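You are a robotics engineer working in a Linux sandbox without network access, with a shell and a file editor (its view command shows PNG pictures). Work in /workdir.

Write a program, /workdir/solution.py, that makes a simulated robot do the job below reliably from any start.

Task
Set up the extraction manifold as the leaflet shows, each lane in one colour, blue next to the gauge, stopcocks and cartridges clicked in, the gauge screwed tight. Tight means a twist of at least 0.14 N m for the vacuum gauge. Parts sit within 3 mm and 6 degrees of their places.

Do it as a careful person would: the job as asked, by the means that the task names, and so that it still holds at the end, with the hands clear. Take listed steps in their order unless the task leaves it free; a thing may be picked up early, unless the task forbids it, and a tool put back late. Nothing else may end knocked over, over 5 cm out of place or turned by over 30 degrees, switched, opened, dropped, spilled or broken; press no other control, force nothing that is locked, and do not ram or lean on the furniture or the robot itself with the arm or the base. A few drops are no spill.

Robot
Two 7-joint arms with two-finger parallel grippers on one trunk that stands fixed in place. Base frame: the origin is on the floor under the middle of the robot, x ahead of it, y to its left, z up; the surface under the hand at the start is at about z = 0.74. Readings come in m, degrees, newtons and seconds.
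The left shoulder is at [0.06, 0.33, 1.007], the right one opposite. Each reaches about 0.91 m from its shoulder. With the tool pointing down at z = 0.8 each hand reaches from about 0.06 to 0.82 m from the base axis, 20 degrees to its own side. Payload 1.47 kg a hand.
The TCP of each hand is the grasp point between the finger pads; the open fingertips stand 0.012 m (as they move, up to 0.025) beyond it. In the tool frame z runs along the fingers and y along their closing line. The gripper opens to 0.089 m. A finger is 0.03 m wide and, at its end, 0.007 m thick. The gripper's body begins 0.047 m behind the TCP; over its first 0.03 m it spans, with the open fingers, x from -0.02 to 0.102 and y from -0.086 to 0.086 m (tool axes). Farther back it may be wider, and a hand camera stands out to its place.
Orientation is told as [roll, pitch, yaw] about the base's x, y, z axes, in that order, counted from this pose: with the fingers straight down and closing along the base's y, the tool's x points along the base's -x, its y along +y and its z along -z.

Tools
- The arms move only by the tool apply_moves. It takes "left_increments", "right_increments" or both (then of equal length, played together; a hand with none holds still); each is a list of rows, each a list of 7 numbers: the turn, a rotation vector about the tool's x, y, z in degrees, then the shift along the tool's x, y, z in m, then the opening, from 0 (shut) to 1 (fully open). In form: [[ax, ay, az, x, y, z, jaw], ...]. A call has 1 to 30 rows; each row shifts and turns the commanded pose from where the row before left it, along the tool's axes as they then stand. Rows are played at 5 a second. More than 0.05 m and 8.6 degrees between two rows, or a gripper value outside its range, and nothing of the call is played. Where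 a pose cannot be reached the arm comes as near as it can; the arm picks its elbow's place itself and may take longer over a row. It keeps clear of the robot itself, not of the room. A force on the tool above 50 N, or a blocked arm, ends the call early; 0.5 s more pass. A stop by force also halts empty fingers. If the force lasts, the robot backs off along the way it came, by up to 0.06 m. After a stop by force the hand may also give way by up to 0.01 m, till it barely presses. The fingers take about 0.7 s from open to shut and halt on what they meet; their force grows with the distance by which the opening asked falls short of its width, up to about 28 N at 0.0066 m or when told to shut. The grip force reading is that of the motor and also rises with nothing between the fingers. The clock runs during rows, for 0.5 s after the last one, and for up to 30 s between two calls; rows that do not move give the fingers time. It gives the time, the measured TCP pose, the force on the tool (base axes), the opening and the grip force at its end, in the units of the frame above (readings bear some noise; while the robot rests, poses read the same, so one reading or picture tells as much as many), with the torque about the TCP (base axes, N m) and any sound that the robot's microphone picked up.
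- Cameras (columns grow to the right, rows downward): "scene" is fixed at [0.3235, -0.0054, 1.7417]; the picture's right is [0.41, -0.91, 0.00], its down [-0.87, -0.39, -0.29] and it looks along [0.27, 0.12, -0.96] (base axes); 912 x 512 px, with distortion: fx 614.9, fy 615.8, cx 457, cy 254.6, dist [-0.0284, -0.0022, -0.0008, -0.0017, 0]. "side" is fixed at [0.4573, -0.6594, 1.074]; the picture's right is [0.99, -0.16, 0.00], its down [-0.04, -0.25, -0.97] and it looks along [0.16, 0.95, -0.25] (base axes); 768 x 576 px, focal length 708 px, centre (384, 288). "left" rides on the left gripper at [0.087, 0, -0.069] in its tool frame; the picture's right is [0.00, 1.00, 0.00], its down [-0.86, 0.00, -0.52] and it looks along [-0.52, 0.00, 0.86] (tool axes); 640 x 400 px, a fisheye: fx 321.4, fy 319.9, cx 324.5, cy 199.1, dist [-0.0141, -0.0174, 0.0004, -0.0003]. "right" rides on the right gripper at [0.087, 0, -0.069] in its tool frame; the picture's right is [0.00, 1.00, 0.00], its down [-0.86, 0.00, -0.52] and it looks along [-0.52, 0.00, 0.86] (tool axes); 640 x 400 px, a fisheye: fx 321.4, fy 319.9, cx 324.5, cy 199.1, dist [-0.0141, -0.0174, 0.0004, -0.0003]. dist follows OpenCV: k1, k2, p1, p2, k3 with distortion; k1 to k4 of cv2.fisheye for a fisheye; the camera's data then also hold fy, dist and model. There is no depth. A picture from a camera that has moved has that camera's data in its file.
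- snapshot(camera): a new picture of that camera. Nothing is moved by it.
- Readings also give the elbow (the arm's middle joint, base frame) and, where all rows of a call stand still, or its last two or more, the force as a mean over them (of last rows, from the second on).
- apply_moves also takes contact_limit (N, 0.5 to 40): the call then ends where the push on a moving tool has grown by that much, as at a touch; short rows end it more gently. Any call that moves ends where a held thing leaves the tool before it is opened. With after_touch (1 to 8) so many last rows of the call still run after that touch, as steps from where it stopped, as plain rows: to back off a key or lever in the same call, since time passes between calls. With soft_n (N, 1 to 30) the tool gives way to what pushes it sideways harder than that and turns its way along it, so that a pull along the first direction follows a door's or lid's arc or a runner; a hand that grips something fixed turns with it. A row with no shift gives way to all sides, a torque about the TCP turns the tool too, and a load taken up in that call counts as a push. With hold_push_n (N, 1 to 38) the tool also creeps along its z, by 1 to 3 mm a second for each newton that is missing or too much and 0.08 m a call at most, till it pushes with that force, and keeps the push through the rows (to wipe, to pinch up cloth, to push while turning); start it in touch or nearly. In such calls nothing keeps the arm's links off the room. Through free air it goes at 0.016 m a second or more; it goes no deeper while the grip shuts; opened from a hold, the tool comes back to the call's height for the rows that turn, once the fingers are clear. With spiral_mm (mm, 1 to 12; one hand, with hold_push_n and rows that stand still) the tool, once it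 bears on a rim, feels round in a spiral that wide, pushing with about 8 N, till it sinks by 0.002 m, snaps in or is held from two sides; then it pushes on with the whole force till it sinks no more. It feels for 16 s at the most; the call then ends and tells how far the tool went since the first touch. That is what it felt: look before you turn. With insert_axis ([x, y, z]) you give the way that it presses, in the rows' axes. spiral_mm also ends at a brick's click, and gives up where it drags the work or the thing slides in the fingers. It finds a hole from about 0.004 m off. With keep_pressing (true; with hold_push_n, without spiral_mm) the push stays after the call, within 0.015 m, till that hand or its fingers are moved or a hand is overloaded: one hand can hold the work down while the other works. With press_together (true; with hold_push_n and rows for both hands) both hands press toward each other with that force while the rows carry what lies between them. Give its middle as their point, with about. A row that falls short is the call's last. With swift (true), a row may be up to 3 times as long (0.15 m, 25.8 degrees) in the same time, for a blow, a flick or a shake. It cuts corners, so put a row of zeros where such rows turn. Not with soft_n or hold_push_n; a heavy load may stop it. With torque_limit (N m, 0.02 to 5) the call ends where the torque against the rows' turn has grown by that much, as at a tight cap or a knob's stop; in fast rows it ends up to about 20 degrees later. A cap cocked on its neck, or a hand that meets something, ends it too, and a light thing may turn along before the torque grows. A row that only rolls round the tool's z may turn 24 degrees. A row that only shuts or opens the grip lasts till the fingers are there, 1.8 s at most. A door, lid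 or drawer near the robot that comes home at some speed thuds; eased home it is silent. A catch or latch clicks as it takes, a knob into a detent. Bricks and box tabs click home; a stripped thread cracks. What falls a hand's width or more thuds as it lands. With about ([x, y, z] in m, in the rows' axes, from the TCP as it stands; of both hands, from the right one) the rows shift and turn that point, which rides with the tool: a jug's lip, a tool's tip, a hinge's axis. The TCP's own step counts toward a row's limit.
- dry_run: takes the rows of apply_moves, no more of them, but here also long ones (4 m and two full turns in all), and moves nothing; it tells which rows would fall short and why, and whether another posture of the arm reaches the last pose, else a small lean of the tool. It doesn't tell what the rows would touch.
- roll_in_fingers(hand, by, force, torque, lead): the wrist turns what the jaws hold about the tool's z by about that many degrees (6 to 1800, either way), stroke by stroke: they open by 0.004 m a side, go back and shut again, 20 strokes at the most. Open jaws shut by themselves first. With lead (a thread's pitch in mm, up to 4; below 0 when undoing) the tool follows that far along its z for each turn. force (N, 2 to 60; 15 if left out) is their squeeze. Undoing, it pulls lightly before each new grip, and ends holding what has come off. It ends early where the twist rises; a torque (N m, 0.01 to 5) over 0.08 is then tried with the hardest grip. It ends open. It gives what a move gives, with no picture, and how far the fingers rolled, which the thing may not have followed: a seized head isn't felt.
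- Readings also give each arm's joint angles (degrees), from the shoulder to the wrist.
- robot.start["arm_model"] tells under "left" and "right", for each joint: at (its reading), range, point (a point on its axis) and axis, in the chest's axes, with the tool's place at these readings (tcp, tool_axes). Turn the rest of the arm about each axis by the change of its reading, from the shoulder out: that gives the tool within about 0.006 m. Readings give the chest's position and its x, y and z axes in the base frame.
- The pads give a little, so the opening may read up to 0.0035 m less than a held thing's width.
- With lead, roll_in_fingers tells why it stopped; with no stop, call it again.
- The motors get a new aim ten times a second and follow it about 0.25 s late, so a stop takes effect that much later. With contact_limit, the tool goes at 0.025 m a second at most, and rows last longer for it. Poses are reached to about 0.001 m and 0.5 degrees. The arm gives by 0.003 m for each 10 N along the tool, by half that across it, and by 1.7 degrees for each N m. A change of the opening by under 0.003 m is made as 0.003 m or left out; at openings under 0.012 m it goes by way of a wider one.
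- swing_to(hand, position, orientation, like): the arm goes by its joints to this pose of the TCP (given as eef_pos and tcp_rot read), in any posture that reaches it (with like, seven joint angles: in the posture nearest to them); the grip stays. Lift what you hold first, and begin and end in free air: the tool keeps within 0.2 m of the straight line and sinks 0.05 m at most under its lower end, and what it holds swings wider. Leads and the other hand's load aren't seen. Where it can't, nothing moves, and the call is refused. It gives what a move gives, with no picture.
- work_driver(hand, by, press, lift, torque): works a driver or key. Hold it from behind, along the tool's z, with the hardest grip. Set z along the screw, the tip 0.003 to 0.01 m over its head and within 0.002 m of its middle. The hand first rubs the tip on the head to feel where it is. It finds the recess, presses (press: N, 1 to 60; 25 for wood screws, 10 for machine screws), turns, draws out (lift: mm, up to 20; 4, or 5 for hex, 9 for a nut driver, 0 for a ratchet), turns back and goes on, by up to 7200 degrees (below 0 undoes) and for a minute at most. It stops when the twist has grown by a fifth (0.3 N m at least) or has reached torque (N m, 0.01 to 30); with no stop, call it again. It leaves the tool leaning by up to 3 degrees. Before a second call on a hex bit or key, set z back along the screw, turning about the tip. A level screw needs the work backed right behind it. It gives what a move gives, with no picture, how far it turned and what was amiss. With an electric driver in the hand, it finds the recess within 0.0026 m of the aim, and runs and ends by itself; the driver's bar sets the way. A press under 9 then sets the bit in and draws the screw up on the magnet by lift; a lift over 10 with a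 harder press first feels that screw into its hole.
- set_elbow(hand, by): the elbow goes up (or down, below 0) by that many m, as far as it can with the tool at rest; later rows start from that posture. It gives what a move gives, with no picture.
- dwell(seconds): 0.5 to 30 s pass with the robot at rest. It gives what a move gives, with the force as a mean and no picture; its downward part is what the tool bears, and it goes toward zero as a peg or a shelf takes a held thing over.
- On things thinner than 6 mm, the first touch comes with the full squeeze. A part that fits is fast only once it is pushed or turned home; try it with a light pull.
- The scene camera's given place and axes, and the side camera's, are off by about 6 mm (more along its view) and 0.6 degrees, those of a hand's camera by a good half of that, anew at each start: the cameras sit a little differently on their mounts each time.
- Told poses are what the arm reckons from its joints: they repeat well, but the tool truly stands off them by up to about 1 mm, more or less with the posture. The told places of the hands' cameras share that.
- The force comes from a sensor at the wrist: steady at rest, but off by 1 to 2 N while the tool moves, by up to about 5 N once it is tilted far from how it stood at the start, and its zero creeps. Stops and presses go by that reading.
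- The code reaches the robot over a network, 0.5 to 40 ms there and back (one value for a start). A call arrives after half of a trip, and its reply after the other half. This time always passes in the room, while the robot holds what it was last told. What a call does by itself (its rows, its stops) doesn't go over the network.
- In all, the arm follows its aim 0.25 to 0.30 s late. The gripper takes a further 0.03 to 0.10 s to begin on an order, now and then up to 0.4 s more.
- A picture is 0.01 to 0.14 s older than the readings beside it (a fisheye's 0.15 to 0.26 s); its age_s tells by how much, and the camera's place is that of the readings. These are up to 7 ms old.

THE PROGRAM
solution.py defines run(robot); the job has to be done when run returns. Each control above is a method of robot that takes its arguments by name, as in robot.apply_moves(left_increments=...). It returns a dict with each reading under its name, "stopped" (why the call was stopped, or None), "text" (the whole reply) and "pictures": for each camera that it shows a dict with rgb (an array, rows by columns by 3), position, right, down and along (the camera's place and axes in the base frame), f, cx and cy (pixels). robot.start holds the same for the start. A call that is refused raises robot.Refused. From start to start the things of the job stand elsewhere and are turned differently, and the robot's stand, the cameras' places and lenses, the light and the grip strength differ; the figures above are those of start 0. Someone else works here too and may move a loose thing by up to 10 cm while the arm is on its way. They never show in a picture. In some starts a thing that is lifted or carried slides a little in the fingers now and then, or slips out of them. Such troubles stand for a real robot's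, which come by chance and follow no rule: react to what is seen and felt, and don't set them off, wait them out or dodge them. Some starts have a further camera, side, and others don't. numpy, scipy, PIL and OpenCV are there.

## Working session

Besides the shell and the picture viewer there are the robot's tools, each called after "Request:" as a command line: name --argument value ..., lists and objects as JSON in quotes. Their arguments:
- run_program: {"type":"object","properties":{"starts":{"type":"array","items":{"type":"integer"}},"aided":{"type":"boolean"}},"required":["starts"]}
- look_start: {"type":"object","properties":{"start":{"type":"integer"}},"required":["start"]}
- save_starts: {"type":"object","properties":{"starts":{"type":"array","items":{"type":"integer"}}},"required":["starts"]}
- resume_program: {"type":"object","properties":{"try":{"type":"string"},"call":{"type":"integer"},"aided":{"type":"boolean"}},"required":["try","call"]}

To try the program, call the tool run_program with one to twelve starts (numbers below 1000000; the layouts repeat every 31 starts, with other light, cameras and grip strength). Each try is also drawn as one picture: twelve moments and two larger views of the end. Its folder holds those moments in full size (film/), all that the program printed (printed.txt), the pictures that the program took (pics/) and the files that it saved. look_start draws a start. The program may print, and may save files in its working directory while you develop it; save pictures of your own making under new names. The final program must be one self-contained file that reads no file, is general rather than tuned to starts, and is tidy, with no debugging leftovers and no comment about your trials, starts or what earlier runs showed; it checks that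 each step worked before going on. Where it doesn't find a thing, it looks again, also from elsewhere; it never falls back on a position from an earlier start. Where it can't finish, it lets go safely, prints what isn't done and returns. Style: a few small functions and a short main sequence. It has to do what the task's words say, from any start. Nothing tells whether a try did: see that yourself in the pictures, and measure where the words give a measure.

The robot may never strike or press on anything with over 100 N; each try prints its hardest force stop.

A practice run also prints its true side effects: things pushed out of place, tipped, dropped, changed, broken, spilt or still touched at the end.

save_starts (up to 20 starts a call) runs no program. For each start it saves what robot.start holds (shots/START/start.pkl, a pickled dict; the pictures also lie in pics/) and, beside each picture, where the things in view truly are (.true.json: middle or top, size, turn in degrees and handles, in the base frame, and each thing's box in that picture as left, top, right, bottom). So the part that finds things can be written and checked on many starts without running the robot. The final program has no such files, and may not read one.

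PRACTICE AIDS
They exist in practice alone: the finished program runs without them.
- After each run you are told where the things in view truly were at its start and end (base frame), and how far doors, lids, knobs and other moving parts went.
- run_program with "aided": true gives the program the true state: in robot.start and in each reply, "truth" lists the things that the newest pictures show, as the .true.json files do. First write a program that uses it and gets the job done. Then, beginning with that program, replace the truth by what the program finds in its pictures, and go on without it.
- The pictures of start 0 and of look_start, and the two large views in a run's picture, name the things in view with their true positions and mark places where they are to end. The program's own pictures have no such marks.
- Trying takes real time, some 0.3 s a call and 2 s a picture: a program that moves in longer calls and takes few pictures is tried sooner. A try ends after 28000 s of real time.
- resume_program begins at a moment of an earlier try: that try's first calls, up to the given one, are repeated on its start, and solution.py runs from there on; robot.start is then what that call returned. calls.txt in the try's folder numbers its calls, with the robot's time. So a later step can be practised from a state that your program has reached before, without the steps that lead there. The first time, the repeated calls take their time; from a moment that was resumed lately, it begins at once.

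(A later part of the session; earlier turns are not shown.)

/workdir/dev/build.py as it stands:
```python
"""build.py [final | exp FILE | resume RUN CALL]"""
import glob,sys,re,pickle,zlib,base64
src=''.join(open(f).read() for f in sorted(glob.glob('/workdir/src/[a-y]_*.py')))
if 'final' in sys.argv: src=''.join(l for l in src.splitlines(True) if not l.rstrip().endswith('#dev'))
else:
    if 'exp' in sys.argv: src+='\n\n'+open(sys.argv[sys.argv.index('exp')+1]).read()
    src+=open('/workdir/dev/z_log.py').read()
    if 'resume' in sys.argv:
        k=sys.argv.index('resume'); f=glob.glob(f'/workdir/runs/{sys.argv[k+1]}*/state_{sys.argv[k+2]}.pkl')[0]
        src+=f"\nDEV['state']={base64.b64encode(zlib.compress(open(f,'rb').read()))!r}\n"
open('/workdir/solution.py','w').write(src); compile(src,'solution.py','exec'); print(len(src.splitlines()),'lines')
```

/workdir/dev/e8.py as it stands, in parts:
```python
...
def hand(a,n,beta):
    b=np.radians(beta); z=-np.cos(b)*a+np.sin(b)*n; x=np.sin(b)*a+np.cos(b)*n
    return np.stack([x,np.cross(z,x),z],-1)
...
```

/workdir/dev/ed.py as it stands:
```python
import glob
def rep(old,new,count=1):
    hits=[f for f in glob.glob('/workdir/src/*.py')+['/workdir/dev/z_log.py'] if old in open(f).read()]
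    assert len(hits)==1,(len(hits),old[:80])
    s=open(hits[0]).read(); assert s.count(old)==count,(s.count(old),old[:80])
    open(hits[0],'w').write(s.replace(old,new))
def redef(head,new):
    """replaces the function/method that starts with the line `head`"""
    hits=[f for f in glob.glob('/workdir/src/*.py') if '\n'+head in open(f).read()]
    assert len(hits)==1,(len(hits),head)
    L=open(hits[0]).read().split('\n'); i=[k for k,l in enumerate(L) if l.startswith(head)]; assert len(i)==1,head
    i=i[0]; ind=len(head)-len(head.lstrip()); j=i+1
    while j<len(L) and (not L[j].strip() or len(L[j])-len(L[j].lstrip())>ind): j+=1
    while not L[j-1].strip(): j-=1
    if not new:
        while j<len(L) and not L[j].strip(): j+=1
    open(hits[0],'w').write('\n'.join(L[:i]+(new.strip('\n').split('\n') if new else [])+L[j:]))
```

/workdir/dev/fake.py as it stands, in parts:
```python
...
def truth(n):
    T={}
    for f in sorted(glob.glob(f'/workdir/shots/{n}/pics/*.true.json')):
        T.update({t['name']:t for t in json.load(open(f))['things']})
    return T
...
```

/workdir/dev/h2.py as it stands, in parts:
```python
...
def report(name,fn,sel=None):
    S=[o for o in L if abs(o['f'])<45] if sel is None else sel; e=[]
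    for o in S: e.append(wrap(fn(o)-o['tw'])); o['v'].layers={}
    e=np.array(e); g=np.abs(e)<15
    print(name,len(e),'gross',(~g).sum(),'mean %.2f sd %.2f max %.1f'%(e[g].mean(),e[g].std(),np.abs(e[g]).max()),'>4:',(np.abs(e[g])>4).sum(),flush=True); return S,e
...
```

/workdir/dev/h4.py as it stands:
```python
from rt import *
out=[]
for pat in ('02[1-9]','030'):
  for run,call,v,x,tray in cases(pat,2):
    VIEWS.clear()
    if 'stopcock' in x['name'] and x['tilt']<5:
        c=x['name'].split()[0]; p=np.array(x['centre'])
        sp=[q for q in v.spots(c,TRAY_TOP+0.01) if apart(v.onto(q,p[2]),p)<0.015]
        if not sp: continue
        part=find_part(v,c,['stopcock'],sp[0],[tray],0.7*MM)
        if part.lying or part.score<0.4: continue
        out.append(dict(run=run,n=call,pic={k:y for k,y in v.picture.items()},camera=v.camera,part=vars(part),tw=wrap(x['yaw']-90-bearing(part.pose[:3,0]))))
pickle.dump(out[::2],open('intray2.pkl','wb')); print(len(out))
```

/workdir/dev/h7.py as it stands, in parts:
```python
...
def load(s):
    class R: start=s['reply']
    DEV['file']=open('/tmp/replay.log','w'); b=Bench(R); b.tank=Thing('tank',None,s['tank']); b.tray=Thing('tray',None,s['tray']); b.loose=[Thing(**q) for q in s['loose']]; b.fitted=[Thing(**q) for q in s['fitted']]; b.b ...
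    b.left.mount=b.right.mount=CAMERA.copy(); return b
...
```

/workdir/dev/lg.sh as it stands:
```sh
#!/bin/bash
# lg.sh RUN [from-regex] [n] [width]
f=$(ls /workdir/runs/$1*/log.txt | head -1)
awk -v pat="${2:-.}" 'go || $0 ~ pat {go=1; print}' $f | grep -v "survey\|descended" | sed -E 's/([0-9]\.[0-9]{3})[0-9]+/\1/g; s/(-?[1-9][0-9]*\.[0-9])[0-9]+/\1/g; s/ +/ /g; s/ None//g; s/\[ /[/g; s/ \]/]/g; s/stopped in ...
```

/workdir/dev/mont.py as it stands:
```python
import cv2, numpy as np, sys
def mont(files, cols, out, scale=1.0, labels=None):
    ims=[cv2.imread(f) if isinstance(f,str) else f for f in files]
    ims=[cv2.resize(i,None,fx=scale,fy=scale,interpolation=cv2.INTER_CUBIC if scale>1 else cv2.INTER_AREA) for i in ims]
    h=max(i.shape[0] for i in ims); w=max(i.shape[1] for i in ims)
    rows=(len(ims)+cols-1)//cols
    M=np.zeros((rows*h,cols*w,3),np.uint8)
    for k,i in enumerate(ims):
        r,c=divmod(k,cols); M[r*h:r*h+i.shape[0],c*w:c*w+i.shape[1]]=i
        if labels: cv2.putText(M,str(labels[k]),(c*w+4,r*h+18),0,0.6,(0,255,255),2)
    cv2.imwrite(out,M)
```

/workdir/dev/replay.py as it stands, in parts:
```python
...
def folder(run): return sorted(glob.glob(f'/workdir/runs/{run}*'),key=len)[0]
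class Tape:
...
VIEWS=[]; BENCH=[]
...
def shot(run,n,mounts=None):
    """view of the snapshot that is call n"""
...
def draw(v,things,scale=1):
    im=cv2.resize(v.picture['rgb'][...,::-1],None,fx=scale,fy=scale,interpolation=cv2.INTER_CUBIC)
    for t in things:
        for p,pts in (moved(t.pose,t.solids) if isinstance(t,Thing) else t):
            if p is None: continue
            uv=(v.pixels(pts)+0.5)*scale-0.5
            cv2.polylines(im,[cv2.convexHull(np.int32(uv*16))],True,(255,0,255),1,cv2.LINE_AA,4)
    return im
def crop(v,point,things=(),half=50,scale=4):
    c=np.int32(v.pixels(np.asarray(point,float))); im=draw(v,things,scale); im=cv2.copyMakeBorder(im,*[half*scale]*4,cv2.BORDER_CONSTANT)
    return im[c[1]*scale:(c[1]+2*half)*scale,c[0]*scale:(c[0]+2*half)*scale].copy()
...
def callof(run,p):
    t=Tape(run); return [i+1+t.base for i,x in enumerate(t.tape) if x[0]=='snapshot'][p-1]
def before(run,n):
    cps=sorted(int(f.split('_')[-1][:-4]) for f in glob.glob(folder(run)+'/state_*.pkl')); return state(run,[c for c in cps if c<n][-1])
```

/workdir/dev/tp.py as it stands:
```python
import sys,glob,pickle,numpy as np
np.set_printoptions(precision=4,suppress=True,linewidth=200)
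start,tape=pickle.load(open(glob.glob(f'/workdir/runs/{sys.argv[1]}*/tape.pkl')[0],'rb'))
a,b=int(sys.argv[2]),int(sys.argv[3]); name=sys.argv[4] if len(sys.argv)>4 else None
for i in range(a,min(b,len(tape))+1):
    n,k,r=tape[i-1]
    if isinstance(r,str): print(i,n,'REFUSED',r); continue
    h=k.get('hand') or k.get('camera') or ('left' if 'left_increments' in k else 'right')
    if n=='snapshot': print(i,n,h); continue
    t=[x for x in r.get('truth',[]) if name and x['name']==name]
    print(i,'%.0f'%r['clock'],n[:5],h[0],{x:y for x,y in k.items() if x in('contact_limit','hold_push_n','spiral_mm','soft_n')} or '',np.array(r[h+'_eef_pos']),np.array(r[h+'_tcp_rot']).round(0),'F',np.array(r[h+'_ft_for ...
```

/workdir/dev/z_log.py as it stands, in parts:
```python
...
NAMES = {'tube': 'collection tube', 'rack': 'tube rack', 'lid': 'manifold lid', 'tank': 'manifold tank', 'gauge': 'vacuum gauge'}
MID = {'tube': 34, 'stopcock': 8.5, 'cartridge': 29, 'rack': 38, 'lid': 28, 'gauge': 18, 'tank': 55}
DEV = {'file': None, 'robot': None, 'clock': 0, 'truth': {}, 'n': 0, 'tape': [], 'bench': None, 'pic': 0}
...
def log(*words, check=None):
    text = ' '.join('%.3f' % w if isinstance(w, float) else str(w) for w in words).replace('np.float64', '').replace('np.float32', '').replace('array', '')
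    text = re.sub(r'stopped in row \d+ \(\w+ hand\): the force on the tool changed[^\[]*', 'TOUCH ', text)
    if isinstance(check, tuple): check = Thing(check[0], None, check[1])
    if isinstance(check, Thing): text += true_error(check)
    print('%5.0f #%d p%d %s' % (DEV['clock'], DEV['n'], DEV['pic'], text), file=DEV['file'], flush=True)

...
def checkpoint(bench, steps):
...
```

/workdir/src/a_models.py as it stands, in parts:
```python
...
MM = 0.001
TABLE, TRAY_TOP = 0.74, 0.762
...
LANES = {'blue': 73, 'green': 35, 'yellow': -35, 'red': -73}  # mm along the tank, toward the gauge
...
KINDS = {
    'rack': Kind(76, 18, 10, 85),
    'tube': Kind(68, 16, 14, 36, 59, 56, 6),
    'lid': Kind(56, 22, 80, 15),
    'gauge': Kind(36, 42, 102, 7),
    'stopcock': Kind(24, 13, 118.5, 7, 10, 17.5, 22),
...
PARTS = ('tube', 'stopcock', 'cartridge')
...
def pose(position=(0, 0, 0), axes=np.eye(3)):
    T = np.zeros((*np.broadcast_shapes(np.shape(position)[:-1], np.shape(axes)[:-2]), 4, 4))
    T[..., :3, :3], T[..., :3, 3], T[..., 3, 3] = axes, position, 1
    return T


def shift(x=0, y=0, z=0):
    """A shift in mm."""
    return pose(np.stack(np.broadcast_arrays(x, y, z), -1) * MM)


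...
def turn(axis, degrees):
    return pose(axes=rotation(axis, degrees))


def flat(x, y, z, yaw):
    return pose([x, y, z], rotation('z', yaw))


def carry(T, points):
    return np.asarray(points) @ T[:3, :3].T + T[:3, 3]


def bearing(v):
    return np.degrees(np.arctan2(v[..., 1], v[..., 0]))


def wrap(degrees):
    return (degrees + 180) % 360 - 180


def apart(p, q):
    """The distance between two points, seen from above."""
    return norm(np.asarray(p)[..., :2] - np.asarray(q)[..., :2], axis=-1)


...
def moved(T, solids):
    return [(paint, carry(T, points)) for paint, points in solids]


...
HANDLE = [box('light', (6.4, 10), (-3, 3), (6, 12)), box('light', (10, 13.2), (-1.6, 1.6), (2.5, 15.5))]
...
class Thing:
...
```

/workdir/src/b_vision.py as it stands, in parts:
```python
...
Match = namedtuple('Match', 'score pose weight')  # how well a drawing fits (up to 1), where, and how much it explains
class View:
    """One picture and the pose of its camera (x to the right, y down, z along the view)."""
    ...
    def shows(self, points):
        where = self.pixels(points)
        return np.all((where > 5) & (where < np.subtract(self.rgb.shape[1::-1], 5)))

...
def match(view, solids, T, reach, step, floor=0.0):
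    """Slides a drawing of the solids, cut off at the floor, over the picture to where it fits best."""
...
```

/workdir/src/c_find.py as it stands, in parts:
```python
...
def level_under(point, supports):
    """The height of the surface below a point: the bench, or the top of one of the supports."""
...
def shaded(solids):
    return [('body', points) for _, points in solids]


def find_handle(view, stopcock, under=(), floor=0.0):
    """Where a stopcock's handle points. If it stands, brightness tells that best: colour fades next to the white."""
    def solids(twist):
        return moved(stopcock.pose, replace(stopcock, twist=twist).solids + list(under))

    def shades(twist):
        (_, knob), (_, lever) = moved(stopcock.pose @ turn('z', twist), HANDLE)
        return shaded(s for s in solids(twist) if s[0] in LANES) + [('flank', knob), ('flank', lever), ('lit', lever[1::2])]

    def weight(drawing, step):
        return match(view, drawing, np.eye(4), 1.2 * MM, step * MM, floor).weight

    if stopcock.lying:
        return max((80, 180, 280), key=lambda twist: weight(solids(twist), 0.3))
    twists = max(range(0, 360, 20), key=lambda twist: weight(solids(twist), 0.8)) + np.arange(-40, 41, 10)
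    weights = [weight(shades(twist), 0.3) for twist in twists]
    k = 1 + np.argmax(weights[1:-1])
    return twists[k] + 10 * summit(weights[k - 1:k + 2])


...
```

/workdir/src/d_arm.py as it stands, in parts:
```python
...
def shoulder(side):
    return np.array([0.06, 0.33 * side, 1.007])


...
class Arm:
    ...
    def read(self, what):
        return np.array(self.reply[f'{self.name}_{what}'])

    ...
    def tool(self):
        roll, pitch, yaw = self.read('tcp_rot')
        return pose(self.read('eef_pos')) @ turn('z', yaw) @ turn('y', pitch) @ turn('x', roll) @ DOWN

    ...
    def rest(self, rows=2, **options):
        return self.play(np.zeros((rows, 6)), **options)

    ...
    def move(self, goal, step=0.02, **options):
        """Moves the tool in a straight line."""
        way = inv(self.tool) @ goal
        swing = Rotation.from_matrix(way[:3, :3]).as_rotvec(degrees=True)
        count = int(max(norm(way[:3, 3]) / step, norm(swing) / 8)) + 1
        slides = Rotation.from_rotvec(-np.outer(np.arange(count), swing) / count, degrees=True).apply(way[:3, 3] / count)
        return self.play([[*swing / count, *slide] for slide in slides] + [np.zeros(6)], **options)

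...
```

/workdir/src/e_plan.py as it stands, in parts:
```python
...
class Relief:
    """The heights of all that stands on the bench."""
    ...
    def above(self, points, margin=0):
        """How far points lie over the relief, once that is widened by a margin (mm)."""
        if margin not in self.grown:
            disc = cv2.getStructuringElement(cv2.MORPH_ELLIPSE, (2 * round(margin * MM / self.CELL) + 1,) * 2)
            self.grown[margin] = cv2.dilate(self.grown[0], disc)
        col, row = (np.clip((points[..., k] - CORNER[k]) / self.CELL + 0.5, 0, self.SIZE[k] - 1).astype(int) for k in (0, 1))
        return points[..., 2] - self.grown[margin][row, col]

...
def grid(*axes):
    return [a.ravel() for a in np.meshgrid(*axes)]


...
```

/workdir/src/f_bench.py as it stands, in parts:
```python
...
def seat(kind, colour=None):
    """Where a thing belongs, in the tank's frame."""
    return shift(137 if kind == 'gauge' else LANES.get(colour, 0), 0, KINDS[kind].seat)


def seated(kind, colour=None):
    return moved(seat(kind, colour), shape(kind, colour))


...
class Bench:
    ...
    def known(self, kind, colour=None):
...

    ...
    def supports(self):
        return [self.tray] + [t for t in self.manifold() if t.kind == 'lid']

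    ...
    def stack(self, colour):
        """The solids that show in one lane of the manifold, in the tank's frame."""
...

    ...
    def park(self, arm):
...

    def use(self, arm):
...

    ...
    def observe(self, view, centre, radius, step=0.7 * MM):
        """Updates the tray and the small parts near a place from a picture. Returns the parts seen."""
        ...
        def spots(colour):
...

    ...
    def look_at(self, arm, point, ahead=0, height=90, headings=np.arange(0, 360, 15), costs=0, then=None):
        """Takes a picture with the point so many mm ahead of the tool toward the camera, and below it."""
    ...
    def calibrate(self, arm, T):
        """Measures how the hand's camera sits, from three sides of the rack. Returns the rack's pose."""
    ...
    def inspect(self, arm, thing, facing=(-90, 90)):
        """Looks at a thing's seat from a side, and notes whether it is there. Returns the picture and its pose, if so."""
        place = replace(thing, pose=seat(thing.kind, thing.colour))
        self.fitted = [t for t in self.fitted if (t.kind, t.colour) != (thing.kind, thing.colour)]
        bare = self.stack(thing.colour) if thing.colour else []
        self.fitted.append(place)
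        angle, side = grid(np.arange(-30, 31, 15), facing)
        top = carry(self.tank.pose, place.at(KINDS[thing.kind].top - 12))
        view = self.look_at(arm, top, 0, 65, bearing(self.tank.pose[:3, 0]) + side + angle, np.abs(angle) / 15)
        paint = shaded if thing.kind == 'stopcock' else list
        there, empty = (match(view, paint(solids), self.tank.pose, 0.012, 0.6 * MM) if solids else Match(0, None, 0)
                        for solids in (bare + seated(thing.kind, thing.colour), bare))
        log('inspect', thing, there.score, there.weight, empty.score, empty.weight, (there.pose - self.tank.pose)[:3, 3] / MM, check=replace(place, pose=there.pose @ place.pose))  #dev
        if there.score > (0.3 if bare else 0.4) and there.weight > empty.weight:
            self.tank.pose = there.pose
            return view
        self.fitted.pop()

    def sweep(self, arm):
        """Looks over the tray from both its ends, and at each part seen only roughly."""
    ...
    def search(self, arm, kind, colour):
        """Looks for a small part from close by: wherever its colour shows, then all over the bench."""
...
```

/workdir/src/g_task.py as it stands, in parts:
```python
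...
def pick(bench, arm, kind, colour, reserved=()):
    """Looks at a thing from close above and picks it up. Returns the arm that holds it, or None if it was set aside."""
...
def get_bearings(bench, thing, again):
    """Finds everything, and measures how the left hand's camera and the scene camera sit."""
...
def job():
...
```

```bash
cd /workdir && dev/lg.sh 031_start76 "TEST DROP the yellow stopcock" 24 170; echo; dev/lg.sh 031_start76 "TEST DROP the blue stopcock" 30 170;
```

```text
 770 #403 p67 TEST DROP yellow stopcock [0.414 0.117 0.912]
 770 #403 p67 TROUBLE yellow stopcock slipped out of fingers
 770 #403 p67 ===== yellow stopcock
 791 #413 p69 inspect yellow stopcock 0.514 0.007 1.1 0.012 [1.0 -0.249 0.] [err [-52.3 23.7 112.] yaw -8.3 tilt 180]
 803 #420 p71 search [0.622 -0.101 0.793] yellow cartridge 0.81
 807 #423 p72 search [0.182 -0.068 0.762]
 809 #426 p73 search [0.18 -0.094 0.762]
 810 #429 p74 search [0.186 -0.085 0.762]
 812 #432 p75 search [0.18 -0.085 0.762]
 816 #435 p76 search [0.172 -0.34 0.762]
 822 #439 p77 search [0.51 0.2 0.762]
 831 #444 p78 search [0.65 0.34 0.762]
 840 #449 p79 search [0.51 0.06 0.762] yellow stopcock 0.45 [err [-2.2 1.5 -5.2] tilt 180]
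 843 #452 p80 search [0.51 -0.08 0.762] yellow cartridge 0.87 [err [-2.2 1.5 -5.2] tilt 180]
 846 #455 p81 search [0.37 0.06 0.85] [err [-2.2 1.5 -5.2] tilt 180]
 850 #458 p82 search [0.65 -0.08 0.762] yellow cartridge 0.68 [err [-2.2 1.5 -5.2] tilt 180]
 854 #462 p83 search [0.37 0.2 0.762] [err [-2.2 1.5 -5.2] tilt 180]
 857 #466 p84 search [0.65 0.06 0.762] [err [-2.2 1.5 -5.2] tilt 180]
 865 #471 p85 search [0.51 0.34 0.762] [err [-2.2 1.5 -5.2] tilt 180]
 873 #476 p86 search [0.65 0.2 0.762] [err [-2.2 1.5 -5.2] tilt 180]
 877 #479 p87 search [0.51 -0.22 0.762] [err [-2.2 1.5 -5.2] tilt 180]
 880 #482 p88 search [0.65 -0.22 0.762] yellow cartridge 0.75 [err [-2.2 1.5 -5.2] tilt 180]
 884 #485 p89 search [0.37 -0.08 0.762] [err [-2.2 1.5 -5.2] tilt 180]
 892 #490 p90 search [0.65 0.48 0.762] [err [-2.2 1.5 -5.2] tilt 180]

 1308 #742 p162 TEST DROP blue stopcock [0.424 0.081 0.906]
 1308 #742 p162 TROUBLE blue stopcock slipped out of fingers
 1308 #742 p162 ===== blue stopcock
 1328 #752 p164 inspect blue stopcock 0.525 0.007 1.1 0.012 [1.8 -0.386 0.] [err [-63.1 10.6 122.] yaw -123.2]
 1337 #758 p166 search [0.777 -0.22 0.749] blue cartridge 0.78
 1340 #761 p167 search [0.448 -0.494 0.762] blue stopcock 0.41 blue stopcock 0.49 blue stopcock 0.53 [err [-47.9 -497.9 0.9]]
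 1340 #761 p167 awkward blue stopcock 34.9 [err [-47.9 -497.9 0.9]]
 1347 #767 p169 hover blue stopcock 2.1 False ((0.525), ([-19.7, 20.2, 0.]), 280) [err [17.5 -485.4 0.9]]
 1347 #767 p169 plan right 2.4 direct 0.032 [1. 0.1 -0.] [-0. -0. -1.]
 1352 #769 p169 TROUBLE fingers met something on their way to blue stopcock
 1352 #769 p169 ===== blue stopcock
 1363 #777 p171 inspect blue stopcock 0.503 0.007 1.0 0.012 [1.7 -0.609 0.] [err [-63.2 10.4 122.] yaw -123.3]
 1372 #783 p173 search [0.777 -0.22 0.749] blue cartridge 0.81
 1375 #786 p174 search [0.449 -0.494 0.762] blue stopcock 0.41 blue stopcock 0.49 blue stopcock 0.46 [err [-52.8 -485.1 0.9]]
 1381 #789 p175 search [0.452 -0.002 0.762] blue stopcock 0.82 [err [0.5 1.2 0.9]]
 1381 #789 p175 awkward blue stopcock 50.8 [err [0.5 1.2 0.9]]
 1390 #795 p176 make room blue stopcock 46.3 46.3 9 [err [-1. 1.2 0.9]]
 1397 #798 p177 hover blue stopcock 46.3 False ((0.800), ([0.304, -0.333, 0.]), 80) [err [-0.7 0.8 0.9]]
 1397 #798 p177 plan left 46.2 aside 0.034 [0.8 -0.5 -0.3] [-0.2 0.1 -1.]
 1406 #801 p177 TROUBLE fingers missed blue stopcock
 1406 #801 p177 ===== red stopcock
 1422 #811 p179 hover red stopcock 5.3 False ((0.776), ([3.7, 0.145, 0.]), (299.8)) [err [6.5 -2.2 0.5] yaw 121.8]
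 1422 #811 p179 plan right 4.0 direct 0.025 [0.5 -0.9 -0.2] [-0.1 0.2 -1.]
 1426 #814 p180 hover red stopcock 4.0 False ((0.795), ([-8.6, 14.8, -25.5]), 180) [err [-3.1 14.3 -20.2]]
 1426 #814 p180 make room red stopcock inf inf 3 [err [-3.1 14.3 -20.2]]
 1426 #814 p180 awkward red stopcock inf [err [-3.1 14.3 -20.2]]
 1445 #820 p182 hover red stopcock 5.2 False ((0.757), ([0.071, -0.357, 0.]), (179.0)) [err [0.6 1. 0.5] yaw 1.0]
 1445 #820 p182 plan right 5.0 direct 0.025 [-0.9 0.3 -0.3] [0.2 -0.1 -1.]
 1451 #823 p182 gripped red stopcock 0.010 0.013 0.025
 1453 #824 p182 lifted 0.010 [err [-0.1 1.2 0.2] yaw 2.0 tilt 1]
```

```bash
cd /workdir/dev && cat > i1.py <<'E'
from replay import *
import re
out=[]
for f in sorted(glob.glob('/workdir/runs/0[23]*/log.txt')):
    run=f.split('/')[-2]
    if run<'021': continue
    lines=[l for l in open(f).read().splitlines() if re.search(r'p\d+ inspect ',l)]
    if not lines: continue
    t=Tape(run)
    last=sorted(glob.glob(folder(run)+'/state_*.pkl'),key=lambda f:int(f.split('_')[-1][:-4]))
    if not last: continue
    M=pickle.load(open(last[-1],'rb'))['mounts']
    tr={}; TR=[]
    snaps=[i for i,x in enumerate(t.tape) if x[0]=='snapshot']
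    for i,(_,_,x) in enumerate(t.tape):
        if not isinstance(x,str): tr={**tr,**{y['name']:y for y in x.get('truth',[])}}
        TR.append(tr)
    for l in lines:
        p=int(re.search(r' p(\d+) ',l)[1]); m=re.search(r'inspect the (?:(blue|green|yellow|red) )?(\w+)',l); c,kind=m[1],m[2]
        if t.base: continue
        i=snaps[p-1]; name,k,r=t.tape[i]
        cam=k['camera']
        if cam=='scene': print('scene?',run,l); continue
        arm=Arm(t,cam); arm.reply=t.tape[i-1][2]; pic=dict(r['pictures'][cam]); pic['rgb']=cv2.imencode('.png',pic['rgb'])[1]
        out.append(dict(run=run,p=p,c=c,kind=kind,pic=pic,camera=arm.tool@M[cam=='right'],truth=TR[i],line=l))
pickle.dump(out,open('inspects.pkl','wb')); print(len(out))
E
python3 i1.py; ls -la inspects.pkl; cat > i2.py <<'E'
from replay import *
D=pickle.load(open('inspects.pkl','rb'))
def setup(o):
    tr=o['truth']; t=tr['manifold tank']; T=flat(*t['centre'][:2],TABLE,t['yaw'])@shift(-24)
    pic=dict(o['pic']); pic['rgb']=cv2.imdecode(pic['rgb'],1); v=View(pic,o['camera']); VIEWS.clear()
    def there(kind,c):
        x=tr.get((c+' ' if c else '')+NAMES.get(kind,kind)); return bool(x) and norm(carry(T@seat(kind,c),[0,0,MID[kind]*MM])-x['centre'])<0.01
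    b=Bench.__new__(Bench); b.fitted=[Thing(k,c) for k in KINDS for c in (LANES if k in PARTS else [None]) if there(k,c) and (k,c)!=(o['kind'],o['c'])]
    return v,T,b.stack(o['c']) if o['c'] else [],there(o['kind'],o['c'])
def now(v,T,bare,kind,c,paint=None,step=0.6):
    paint=paint or (shaded if kind=='stopcock' else list)
    return [match(v,paint(s),T,0.012,step*MM) if s else Match(0,None,0) for s in (bare+seated(kind,c),bare)]
if __name__=='__main__':
    R={}
    for o in D:
        v,T,bare,y=setup(o); a,e=now(v,T,bare,o['kind'],o['c']); R.setdefault((o['kind'],y),[]).append((round(float(a.score),2),round(float(a.weight/(e.weight+1e-4)),2),o['run'][-2:],o['p']))
    for k,r in sorted(R.items()):
        sg=1 if k[1] else -1
        print(k,len(r),'score',sorted(r,key=lambda x:sg*x[0])[:4],'ratio',sorted(r,key=lambda x:sg*x[1])[:4] if k[0] in PARTS else '')
E
time python3 i2.py
```

```text
892
-rw-r--r-- 1 agent agent 305381176 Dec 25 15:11 inspects.pkl
('cartridge', np.False_) 29 score [(0.23, 0.61, '77', 132), (0.2, 0.47, '80', 141), (0.15, 0.39, '77', 119), (0.14, 0.39, '79', 133)] ratio [(0.12, 0.62, '79', 123), (0.23, 0.61, '77', 132), (0.12, 0.57, '74', 88), (0.13, 0.56, '80', 149)]
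('cartridge', np.True_) 113 score [(0.28, 206.4, '80', 135), (0.33, 3.24, '77', 136), (0.36, 3.77, '68', 70), (0.37, 2.78, '77', 116)] ratio [(0.46, 1.86, '79', 137), (0.48, 2.15, '79', 130), (0.44, 2.52, '80', 145), (0.59, 2.61, '87', 64)]
('gauge', np.False_) 1 score [(0.2, 395.15, '62', 72)] ratio 
('gauge', np.True_) 35 score [(0.39, 612.3, '80', 57), (0.4, 640.34, '80', 59), (0.4, 638.15, '80', 60), (0.42, 682.72, '77', 55)] ratio 
('lid', np.False_) 8 score [(0.19, 557.96, '80', 48), (0.18, 519.23, '80', 201), (0.18, 524.26, '76', 43), (0.18, 572.26, '80', 51)] ratio 
('lid', np.True_) 33 score [(0.52, 1486.46, '35', 31), (0.55, 1582.15, '80', 54), (0.57, 1673.95, '81', 30), (0.58, 1927.26, '91', 30)] ratio 
('rack', np.False_) 14 score [(0.21, 404.05, '85', 9), (0.18, 318.76, '52', 10), (0.15, 274.87, '40', 8), (0.15, 273.92, '79', 8)] ratio 
('rack', np.True_) 39 score [(0.49, 1007.79, '91', 8), (0.55, 1114.08, '79', 16), (0.56, 1046.23, '74', 8), (0.56, 1134.72, '79', 11)] ratio 
('stopcock', np.False_) 51 score [(0.66, 0.62, '80', 70), (0.66, 0.63, '80', 91), (0.65, 0.62, '77', 99), (0.65, 0.63, '80', 95)] ratio [(0.61, 0.69, '79', 99), (0.61, 0.68, '79', 94), (0.6, 0.68, '79', 108), (0.61, 0.67, '79', 73)]
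('stopcock', np.True_) 379 score [(0.48, 0.96, '76', 64), (0.49, 1.05, '76', 65), (0.51, 1.05, '76', 66), (0.52, 0.96, '76', 62)] ratio [(0.52, 0.96, '76', 62), (0.48, 0.96, '76', 64), (0.63, 0.97, '62', 86), (1.01, 0.99, '62', 104)]
('tube', np.False_) 51 score [(0.58, 0.73, '73', 30), (0.57, 0.72, '80', 24), (0.56, 0.75, '74', 17), (0.56, 0.76, '74', 55)] ratio [(0.56, 0.76, '74', 55), (0.54, 0.76, '73', 203), (0.55, 0.76, '76', 27), (0.55, 0.76, '76', 27)]
('tube', np.True_) 139 score [(0.51, 1.31, '35', 22), (0.51, 2.52, '74', 36), (0.53, 1.49, '52', 26), (0.53, 1.57, '38', 21)] ratio [(0.69, 1.11, '72', 18), (0.66, 1.13, '41', 20), (0.69, 1.16, '91', 21), (0.56, 1.17, '85', 25)]
real	0m35.872s
user	0m35.305s
sys	0m0.905s
```

```bash
cd /workdir/dev && python3 - <<'E'
from ed import *
rep("there.score > (0.3 if bare else 0.4) and there.weight > empty.weight:","there.score > (0.25 if bare else 0.3) and there.weight > 0.87 * empty.weight:")
E
cat > i3.py <<'E'
from i2 import *
ims=[];labs=[]
for run,p in (('031_start80',135),('029_start77',136),('031_start80',57),('031_start76',62)):
    o=[o for o in D if o['run']==run and o['p']==p][0]; v,T,bare,y=setup(o); a,e=now(v,T,bare,o['kind'],o['c'])
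    ims.append(draw(v,[moved(a.pose,bare+seated(o['kind'],o['c']))])); labs.append(str(p))
mont(ims,2,'/workdir/view/a.png',1,labs)
E
python3 i3.py; cd ..; python3 dev/tp.py 031_start80 266 280 "manifold lid" | cut -c1-200
```

```text
266 521 apply l  [0.5944 0.4107 0.8554] [ 0.  0. 50.] F [0.3 0.5 0.4] w 0.0336 0.1   ([0.592, 0.412, 0.768], -40.0, 0)
267 snapshot left
268 522 apply l  [0.5925 0.4125 0.8552] [ 0.  0. 50.] F [0.6 0.4 0.6] w 0.0336 0.1   ([0.592, 0.412, 0.768], -40.0, 0)
269 525 apply l {'contact_limit': 4} [0.5925 0.4117 0.8068] [-0. -0. 50.] F [0.4 0.5 0.2] w 0.0336 0.0   ([0.545, 0.495, 0.768], -36.0, 0)
270 527 apply l  [0.5924 0.4117 0.8068] [-0. -0. 50.] F [0.2 0.4 0.1] w 0.0 22.4   ([0.545, 0.495, 0.768], -36.0, 0)
271 528 apply l  [0.5924 0.4117 0.8068] [-0. -0. 50.] F [0.3 0.5 0.1] w 0.0201 0.0   ([0.545, 0.495, 0.768], -36.0, 0)
272 530 apply l  [0.5921 0.4118 0.8455] [-0. -0. 50.] F [0.2 0.5 0.1] w 0.0201 0.1   ([0.545, 0.495, 0.768], -36.0, 0)
273 532 swing l  [0.3295 0.6602 1.    ] [   0.   -0. -180.] F [0.5 0.6 0.1] w 0.0201 0.0   ([0.545, 0.495, 0.768], -36.0, 0)
274 534 apply r  [ 0.3301 -0.6606  1.0202] [  -0.   -0. -180.] F [-0.6  0.3 -0.4] w 0.0231 0.1   ([0.545, 0.495, 0.768], -36.0, 0)
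275 snapshot scene
276 539 swing l  [0.5181 0.3621 0.9672] [ -0.   0. 176.] F [0.2 0.4 0.3] w 0.0201 0.0   ([0.545, 0.495, 0.768], -36.0, 0)
277 541 swing l  [0.4207 0.0007 0.9287] [  0.   0. 173.] F [0.5 0.4 0.3] w 0.0201 0.1   ([0.545, 0.495, 0.768], -36.0, 0)
278 543 apply l  [ 0.4209 -0.0005  0.9289] [  0.   0. 173.] F [0.6 0.6 0.2] w 0.0201 0.1   ([0.545, 0.495, 0.768], -36.0, 0)
279 snapshot left
280 546 swing l  [0.5482 0.4936 0.856 ] [   0.    0. -126.] F [0.5 0.5 0.4] w 0.0201 0.0   ([0.545, 0.495, 0.768], -36.0, 0)
```

View /workdir/view/a.png

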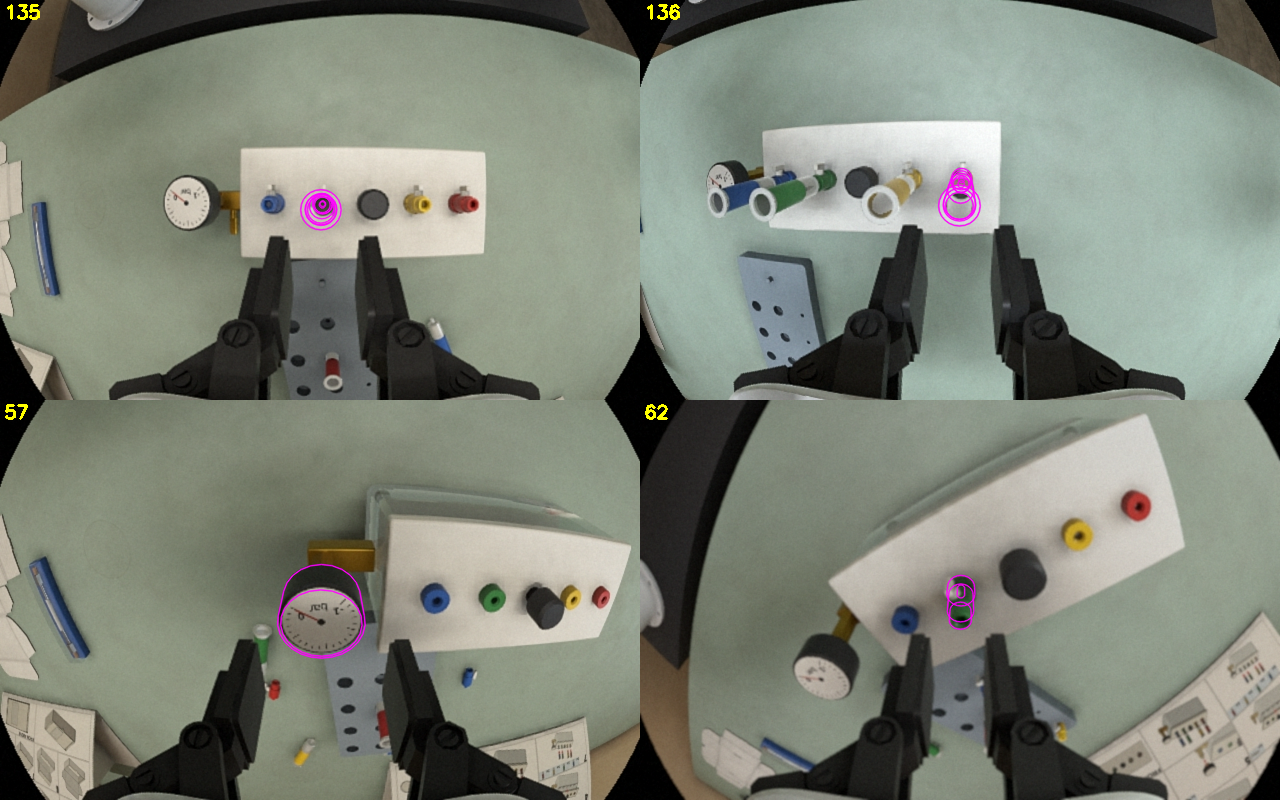

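```bash
cd /workdir/dev && python3 - <<'E'
import glob,re,numpy as np
R={}
for f in sorted(glob.glob('/workdir/runs/0[23]*/log.txt')):
    run=f.split('/')[-2]
    if run<'026': continue
    for l in open(f):
        m=re.search(r'p(\d+) hover the (\w+) (\w+) \S+ (True|False) \(\(?([\d.]+)\)?.*\[err \[([^\]]*)\]',l)
        if m and m[3] in('tube','stopcock','cartridge'):
            e=np.linalg.norm(list(map(float,m[6].split()))); R.setdefault((m[3],bool(e<8)),[]).append((round(float(m[5]),2),run[-5:],m[1],round(e)))
for k,r in sorted(R.items()): print(k,len(r),np.percentile([x[0] for x in r],[5,50]).round(2),sorted(r)[:7] if k[1] else sorted(r))
E
```

```text
('cartridge', True) 92 [0.65 0.81] [(0.63, 'art62', '132', 2), (0.64, 'art62', '112', 2), (0.64, 'art62', '117', 2), (0.64, 'art62', '122', 1), (0.65, 'art62', '127', 1), (0.65, 'art80', '122', 1), (0.66, 'art86', '63', 1)]
('stopcock', False) 3 [0.54 0.62] [(0.53, 'art76', '169', 486), (0.62, 'art79', '101', 28), (0.8, 'art76', '180', 25)]
('stopcock', True) 142 [0.57 0.81] [(0.49, 'art79', '100', 6), (0.51, 'art79', '75', 7), (0.52, 'art79', '79', 7), (0.54, 'art74', '51', 2), (0.56, 'art76', '50', 1), (0.56, 'art80', '85', 1), (0.57, 'art77', '77', 1)]
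('tube', False) 21 [0.49 0.82] [(0.4, 'art73', '124', 25), (0.49, 'rt103', '60', 52), (0.5, 'rt103', '78', 52), (0.55, 'art73', '19', 19), (0.74, 'art73', '71', 21), (0.81, 'art73', '64', 21), (0.82, 'art73', '28', 20), (0.82, 'art73', '45', 20), (0.82, 'art73', '54', 20), (0.82, 'art73', '58', 20), (0.82, 'art73', '67', 20), (0.83, 'art73', '32', 20), (0.83, 'art73', '41', 20), (0.85, 'art73', '30', 20), (0.85, 'art73', '69', 21), (0.86, 'art73', '38', 19), (0.86, 'art73', '43', 21), (0.86, 'art73', '56', 21), (0.86, 'art77', '22', 19), (0.87, 'art73', '26', 21), (0.87, 'art73', '51', 18)]
('tube', True) 148 [0.5  0.76] [(0.42, 'art74', '41', 0), (0.45, 'art80', '29', 0), (0.46, 'art62', '29', 2), (0.49, 'rt103', '58', 3), (0.5, 'rt103', '64', 3), (0.5, 'rt103', '68', 4), (0.5, 'rt103', '70', 3)]
```

```bash
cd /workdir/dev && python3 - <<'E'
from ed import *
redef('    def search(self','''
    def search(self, arm, kind, colour):
        """Looks for a small part from close by: wherever its colour shows and all over the bench, likely places first."""
        leads = [t.middle for t in self.loose if t.colour == colour] + self.scene.spots(colour, TRAY_TOP, 8)
        self.loose = [t for t in self.loose if (t.kind, t.colour) != (kind, colour)]
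        x, y = grid(np.arange(0.37, 0.9, 0.14), np.arange(-0.5, 0.6, 0.14))
        places = np.array([*leads, *np.stack([x, y, 0 * x + TRAY_TOP], -1)])
        far = apart(places[:, None], [self.tray.middle, *self.left.slips, *self.right.slips]).min(1)
        for point in places[np.argsort(far + 0.2 * (np.arange(len(places)) >= len(leads)))]:
            point[2] = max(point[2], level_under(point, self.supports()))
            hands = [hand for hand in self.hands(arm) if apart(point, shoulder(hand.side)) < 0.8]
            if hands and point[0] > 0.22 and self.scene.shows(point) and Relief(self.backdrop, []).above(point) > 0:
                seen = self.observe(self.look_at(self.use(hands[0]), point, -10, 130), point, 0.14)
                log('search', point, *[f'{t} {t.score:.2f}' for t in seen if t.colour == colour], check=self.known(kind, colour))  #dev
                if self.known(kind, colour) and self.known(kind, colour).score > 0.6:
                    return
''')
E
./lg.sh 031_start79 "===== the blue stopcock" 24 170; cat > i4.py <<'E'
from replay import *
ims=[];labs=[]
for run,p,c in (('031_start79',75,'blue'),('031_start79',79,'blue'),('031_start79',100,'blue'),('031_start79',101,'blue'),('031_start76',180,'red'),('031_start76',79,'yellow')):
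    n=callof(run,p); v=shot(run,n); b=before(run,n); x=v.truth[c+' stopcock']; print(x['centre'],x['yaw'],x['tilt'])
    seen=b.observe(v,np.array(x['centre']),0.05); ims+=[crop(v,x['centre'],(),50,3),crop(v,x['centre'],seen+[b.tray],50,3)]; labs+=[str(p),'']
mont(ims,4,'/workdir/view/a.png',1,labs)
E
python3 i4.py
```

```text
 943 #448 p68 ===== blue stopcock
 947 #451 p69 hover blue stopcock 4.0 False ((0.726), ([0.332, 5.2, 0.]), (282.7)) [err [4.3 -3.7 0.5] yaw 109.8]
 947 #451 p69 plan right 1.5 direct 0.025 [0.5 -0.9 -0.] [-0. 0. -1.]
 952 #454 p70 hover blue stopcock 1.5 False ((0.656), ([0.081, -0.626, 0.]), (19.5)) [err [6.8 0.1 0.5] yaw -153.4]
 952 #454 p70 plan right 3.7 direct 0.025 [0.8 0.6 -0.2] [-0.1 -0.1 -1.]
 956 #457 p71 hover blue stopcock 3.7 False ((0.835), ([-0.087, 0.674, 0.]), (310.2)) [err [5.7 -2.9 0.5] yaw 137.3]
 956 #457 p71 plan right 1.5 direct 0.025 [-0.4 0.9 -0.] [0. -0. -1.]
 964 #460 p71 TROUBLE fingers met something on their way to blue stopcock
 964 #460 p71 ===== blue stopcock
 979 #469 p73 inspect blue stopcock 0.612 0.010 1.2 0.015 [1.3 1.7 0.] [err [-260.7 182.5 97.] yaw -159.6]
 979 #469 p73 awkward blue stopcock 4.0 [err [3.8 -5.7 0.5] yaw -172.0]
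 981 #472 p74 make room blue stopcock 1.9 1.9 4 [err [4.5 -4. 0.5] yaw 98.9]
 995 #476 p75 hover blue stopcock 1.9 False ((0.509), ([-0.355, -1.4, 0.]), (269.4)) [err [4.1 -5.5 0.5] yaw 97.5]
 995 #476 p75 plan right 1.1 direct 0.025 [-0.3 -1. -0.] [0. 0. -1.]
 1000 #478 p75 TROUBLE fingers met something on their way to blue stopcock
 1000 #478 p75 ===== blue stopcock
 1017 #489 p77 inspect blue stopcock 0.595 0.010 1.2 0.014 [2.0 1.3 0.] [err [-261.1 182.1 97.] yaw -159.6]
 1017 #489 p77 awkward blue stopcock 4.0 [err [3. -5.8 0.5] yaw -172.0]
 1021 #492 p78 make room blue stopcock 1.9 1.9 4 [err [4.4 -4.1 0.5] yaw 104.9]
 1036 #496 p79 hover blue stopcock 1.9 False ((0.519), ([-0.444, -1.4, 0.]), (366.9)) [err [6.9 -1.9 0.5] yaw -165.0]
 1036 #496 p79 plan right 4.3 direct 0.025 [0.9 0.4 -0.] [-0. -0. -1.]
 1042 #500 p80 hover blue stopcock 4.3 False ((0.751), ([-0.234, 1.6, 0.]), (297.0)) [err [4.9 -3.6 0.5] yaw 125.1]
 1042 #500 p80 plan right 1.6 direct 0.025 [-0.2 1. -0.] [0. -0. -1.]
 1049 #503 p80 TROUBLE fingers met something on their way to blue stopcock
[0.613, -0.099, 0.77] -98.0 0
[0.614, -0.099, 0.77] -98.0 0
[0.568, -0.103, 0.772] 23.0 90
[0.568, -0.103, 0.772] 23.0 90
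[0.576, -0.061, 0.77] -92.0 0
[0.48, 0.092, 0.755] -101.0 180
```

View /workdir/view/a.png

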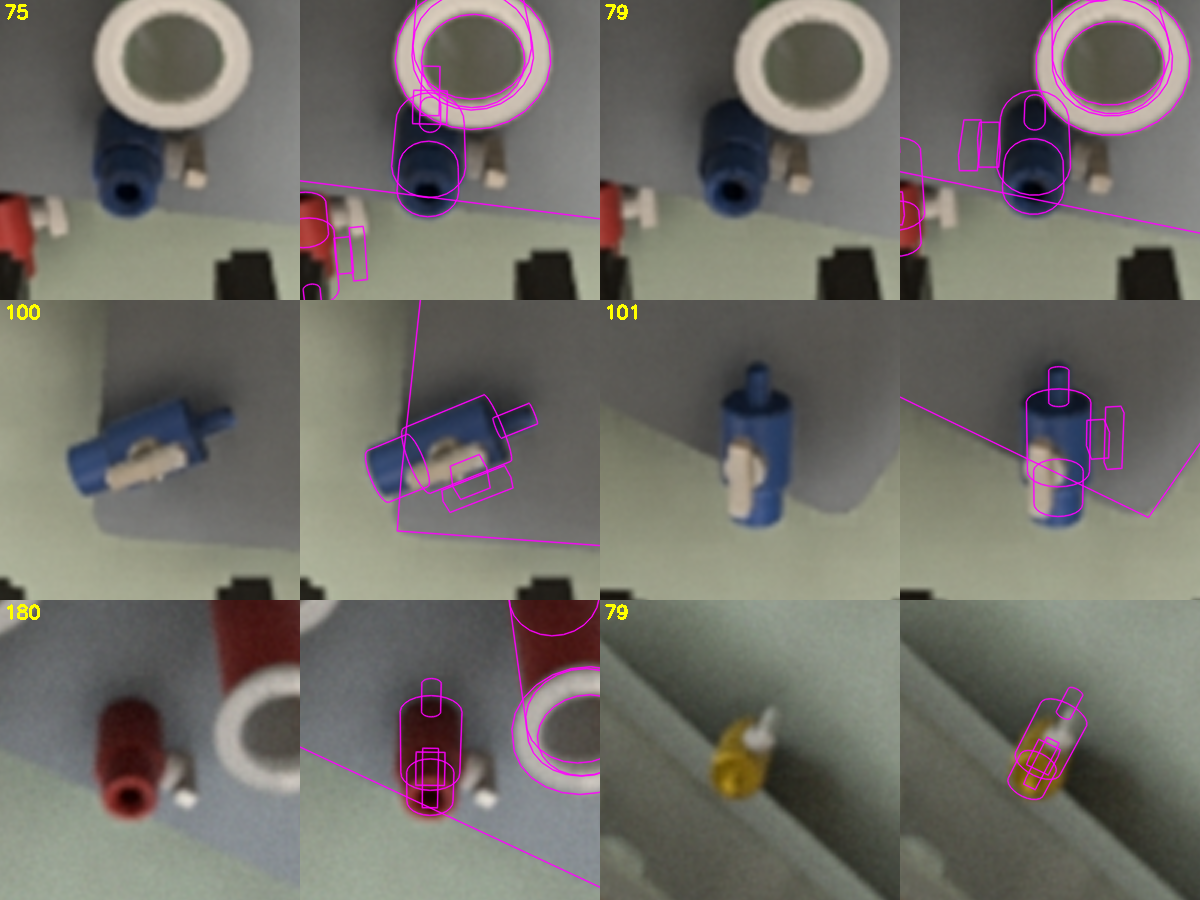

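```bash
cd /workdir/dev && python3 h1.py && sed -i "s/for pat in ('02\[1-9\]','030'):/for pat in ('02[1-9]','03'):/; s/cases(pat,2)/cases(pat,12 if pat=='03' else 3)/; s/out\[::2\]/out/; s/pic={k:y for k,y in v.picture.items()}/pic={**v.picture,'rgb':cv2.imencode('.png',v.picture['rgb'])[1]}/" h4.py && python3 h4.py && cat > h5.py <<'E'
from h2 import *
TW=np.arange(0,360,20)
def curves(view, stopcock, under=(), floor=0.0):
    def solids(twist): return moved(stopcock.pose, replace(stopcock, twist=twist).solids + list(under))
    def shades(twist,lit=True):
        (_, knob), (_, lever) = moved(stopcock.pose @ turn('z', twist), HANDLE)
        return shaded(s for s in solids(twist) if s[0] in LANES) + [('flank', knob), ('flank', lever), ('lit', lever[1::2])][:2+lit]
    def w(d,step): return match(view,d,np.eye(4),1.2*MM,step*MM,floor).weight
    return np.array([[w(solids(t),0.8),w(solids(t),0.5),w(shades(t),0.3),w(shades(t),0.5),w(shades(t,False),0.6)] for t in TW])
A=[(curves(o['v'],o['sc'],o['under']),o['tw'],o['f'],o['v'].layers.clear()) for o in L]
B=[]
for o in pickle.load(open('intray2.pkl','rb')):
    v=View({**o['pic'],'rgb':cv2.imdecode(o['pic']['rgb'],1)},o['camera']); VIEWS.clear(); sc=Thing(**o['part'])
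    B.append((curves(v,sc,floor=TRAY_TOP),o['tw'],wrap(o['tw']+bearing(sc.pose[:3,0])-bearing(v.eye-sc.middle)),o['run']))
pickle.dump((A,B),open('curves.pkl','wb'))
E
python3 h5.py && cat > h6.py <<'E'
import pickle,numpy as np
A,B=pickle.load(open('curves.pkl','rb')); TW=np.arange(0,360,20); wrap=lambda d:(d+180)%360-180
for w in ([1,0,0,0,0],[0,1,0,0,0],[0,0,1,0,0],[0,0,0,1,0],[0,0,0,0,1],[1,0,1,0,0],[1,0,3,0,0],[1,0,6,0,0],[1,0,10,0,0],[0,1,3,0,0],[0,1,6,0,0],[1,0,0,3,0],[1,0,0,6,0],[1,0,3,0,3]):
    ea=np.array([wrap(TW[np.argmax(c@w)]-tw) for c,tw,f,_ in A if abs(f)<45]); eb=np.array([wrap(TW[np.argmax(c@w)]-tw) for c,tw,f,_ in B])
    print(w,len(ea),(np.abs(ea)>30).sum(),len(eb),(np.abs(eb)>30).sum())
print(A[0][0].std(0),B[0][0].std(0))
E
python3 h6.py
```

```text
227
312
[1, 0, 0, 0, 0] 203 0 312 55
[0, 1, 0, 0, 0] 203 2 312 63
[0, 0, 1, 0, 0] 203 55 312 5
[0, 0, 0, 1, 0] 203 16 312 10
[0, 0, 0, 0, 1] 203 10 312 77
[1, 0, 1, 0, 0] 203 0 312 54
[1, 0, 3, 0, 0] 203 0 312 45
[1, 0, 6, 0, 0] 203 4 312 39
[1, 0, 10, 0, 0] 203 8 312 26
[0, 1, 3, 0, 0] 203 5 312 51
[0, 1, 6, 0, 0] 203 8 312 44
[1, 0, 0, 3, 0] 203 1 312 42
[1, 0, 0, 6, 0] 203 5 312 29
[1, 0, 3, 0, 3] 203 2 312 52
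[0.01233659 0.01164404 0.00099707 0.00197416 0.00224179] [0.00493888 0.00424559 0.000336   0.00075361 0.00087807]
```

```bash
cd /workdir/dev && python3 - <<'E'
from ed import *
rep("""    twists = max(range(0, 360, 20), key=lambda twist: weight(solids(twist), 0.8)) + np.arange(-40, 41, 10)
""","""    twists = np.arange(-10, 361, 10)
    if under:  # before the white lid, it takes the colours to tell on which side it is
        twists = max(range(0, 360, 20), key=lambda twist: weight(solids(twist), 0.8)) + np.arange(-40, 41, 10)
""")
E
cat > h6.py <<'E'
from h2 import *
report('lid',lambda o:find_handle(o['v'],o['sc'],o['under']))
e=[]
for o in pickle.load(open('intray2.pkl','rb')):
    v=View({**o['pic'],'rgb':cv2.imdecode(o['pic']['rgb'],1)},o['camera']); VIEWS.clear(); sc=Thing(**o['part'])
    e.append(wrap(find_handle(v,sc,floor=TRAY_TOP)-o['tw']))
    if abs(e[-1])>20: print(o['run'],o['n'],e[-1],sc.score)
print(len(e),np.median(np.abs(e)))
E
python3 h6.py
```

```text
lid 203 gross 0 mean -0.19 sd 1.62 max 7.0 >4: 3
030_start81 200 100.66305949997763 0.5665842
030_start81 250 33.29534580516054 0.81405765
031_start76 197 -20.130569467048105 0.791445
031_start79 476 97.49155975003191 0.50940347
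312 1.3517691831332286
```

```bash
cd /workdir && cat > dev/x_gauge.py <<'E'
def run(robot):
    bench = Bench(robot); DEV['bench'] = bench; rng = np.random.default_rng(int(abs(robot.start['left_eef_pos'][0]) * 1e4))
    get_bearings(bench, None, False)
    arm = bench.use(bench.right); bench.calibrate(arm, bench.known('rack').pose); bench.sweep(arm)
    checkpoint(bench, job())
    arm = pick(bench, arm, 'gauge', None)
    d = np.array([-0.1, 0.15, 0]); d /= norm(d)
    arm.move(pose(d * rng.uniform(0, 0.08) + [0, 0, rng.uniform(0, 0.05)]) @ arm.tool)
    v = (arm.tool[:3, :3].T @ d * rng.uniform(0.005, 0.04)).tolist()
    robot.apply_moves(**{arm.name + '_increments': [[0, 0, 0, *v, 0.6]] * 3}); arm.load = None; arm.gap = 0.05; arm.rest(6)
    bench.park(arm); robot.snapshot(camera='scene'); g = DEV['truth']['vacuum gauge']; print(g['centre'], g['yaw'], g['tilt'])
    for h in (0, 120, 240): bench.look_at(arm, np.array(g['centre']), headings=h + np.array([-30, 0, 30]))
    bench.park(arm)
E
python3 dev/build.py exp dev/x_gauge.py
```

```text
1679 lines
```

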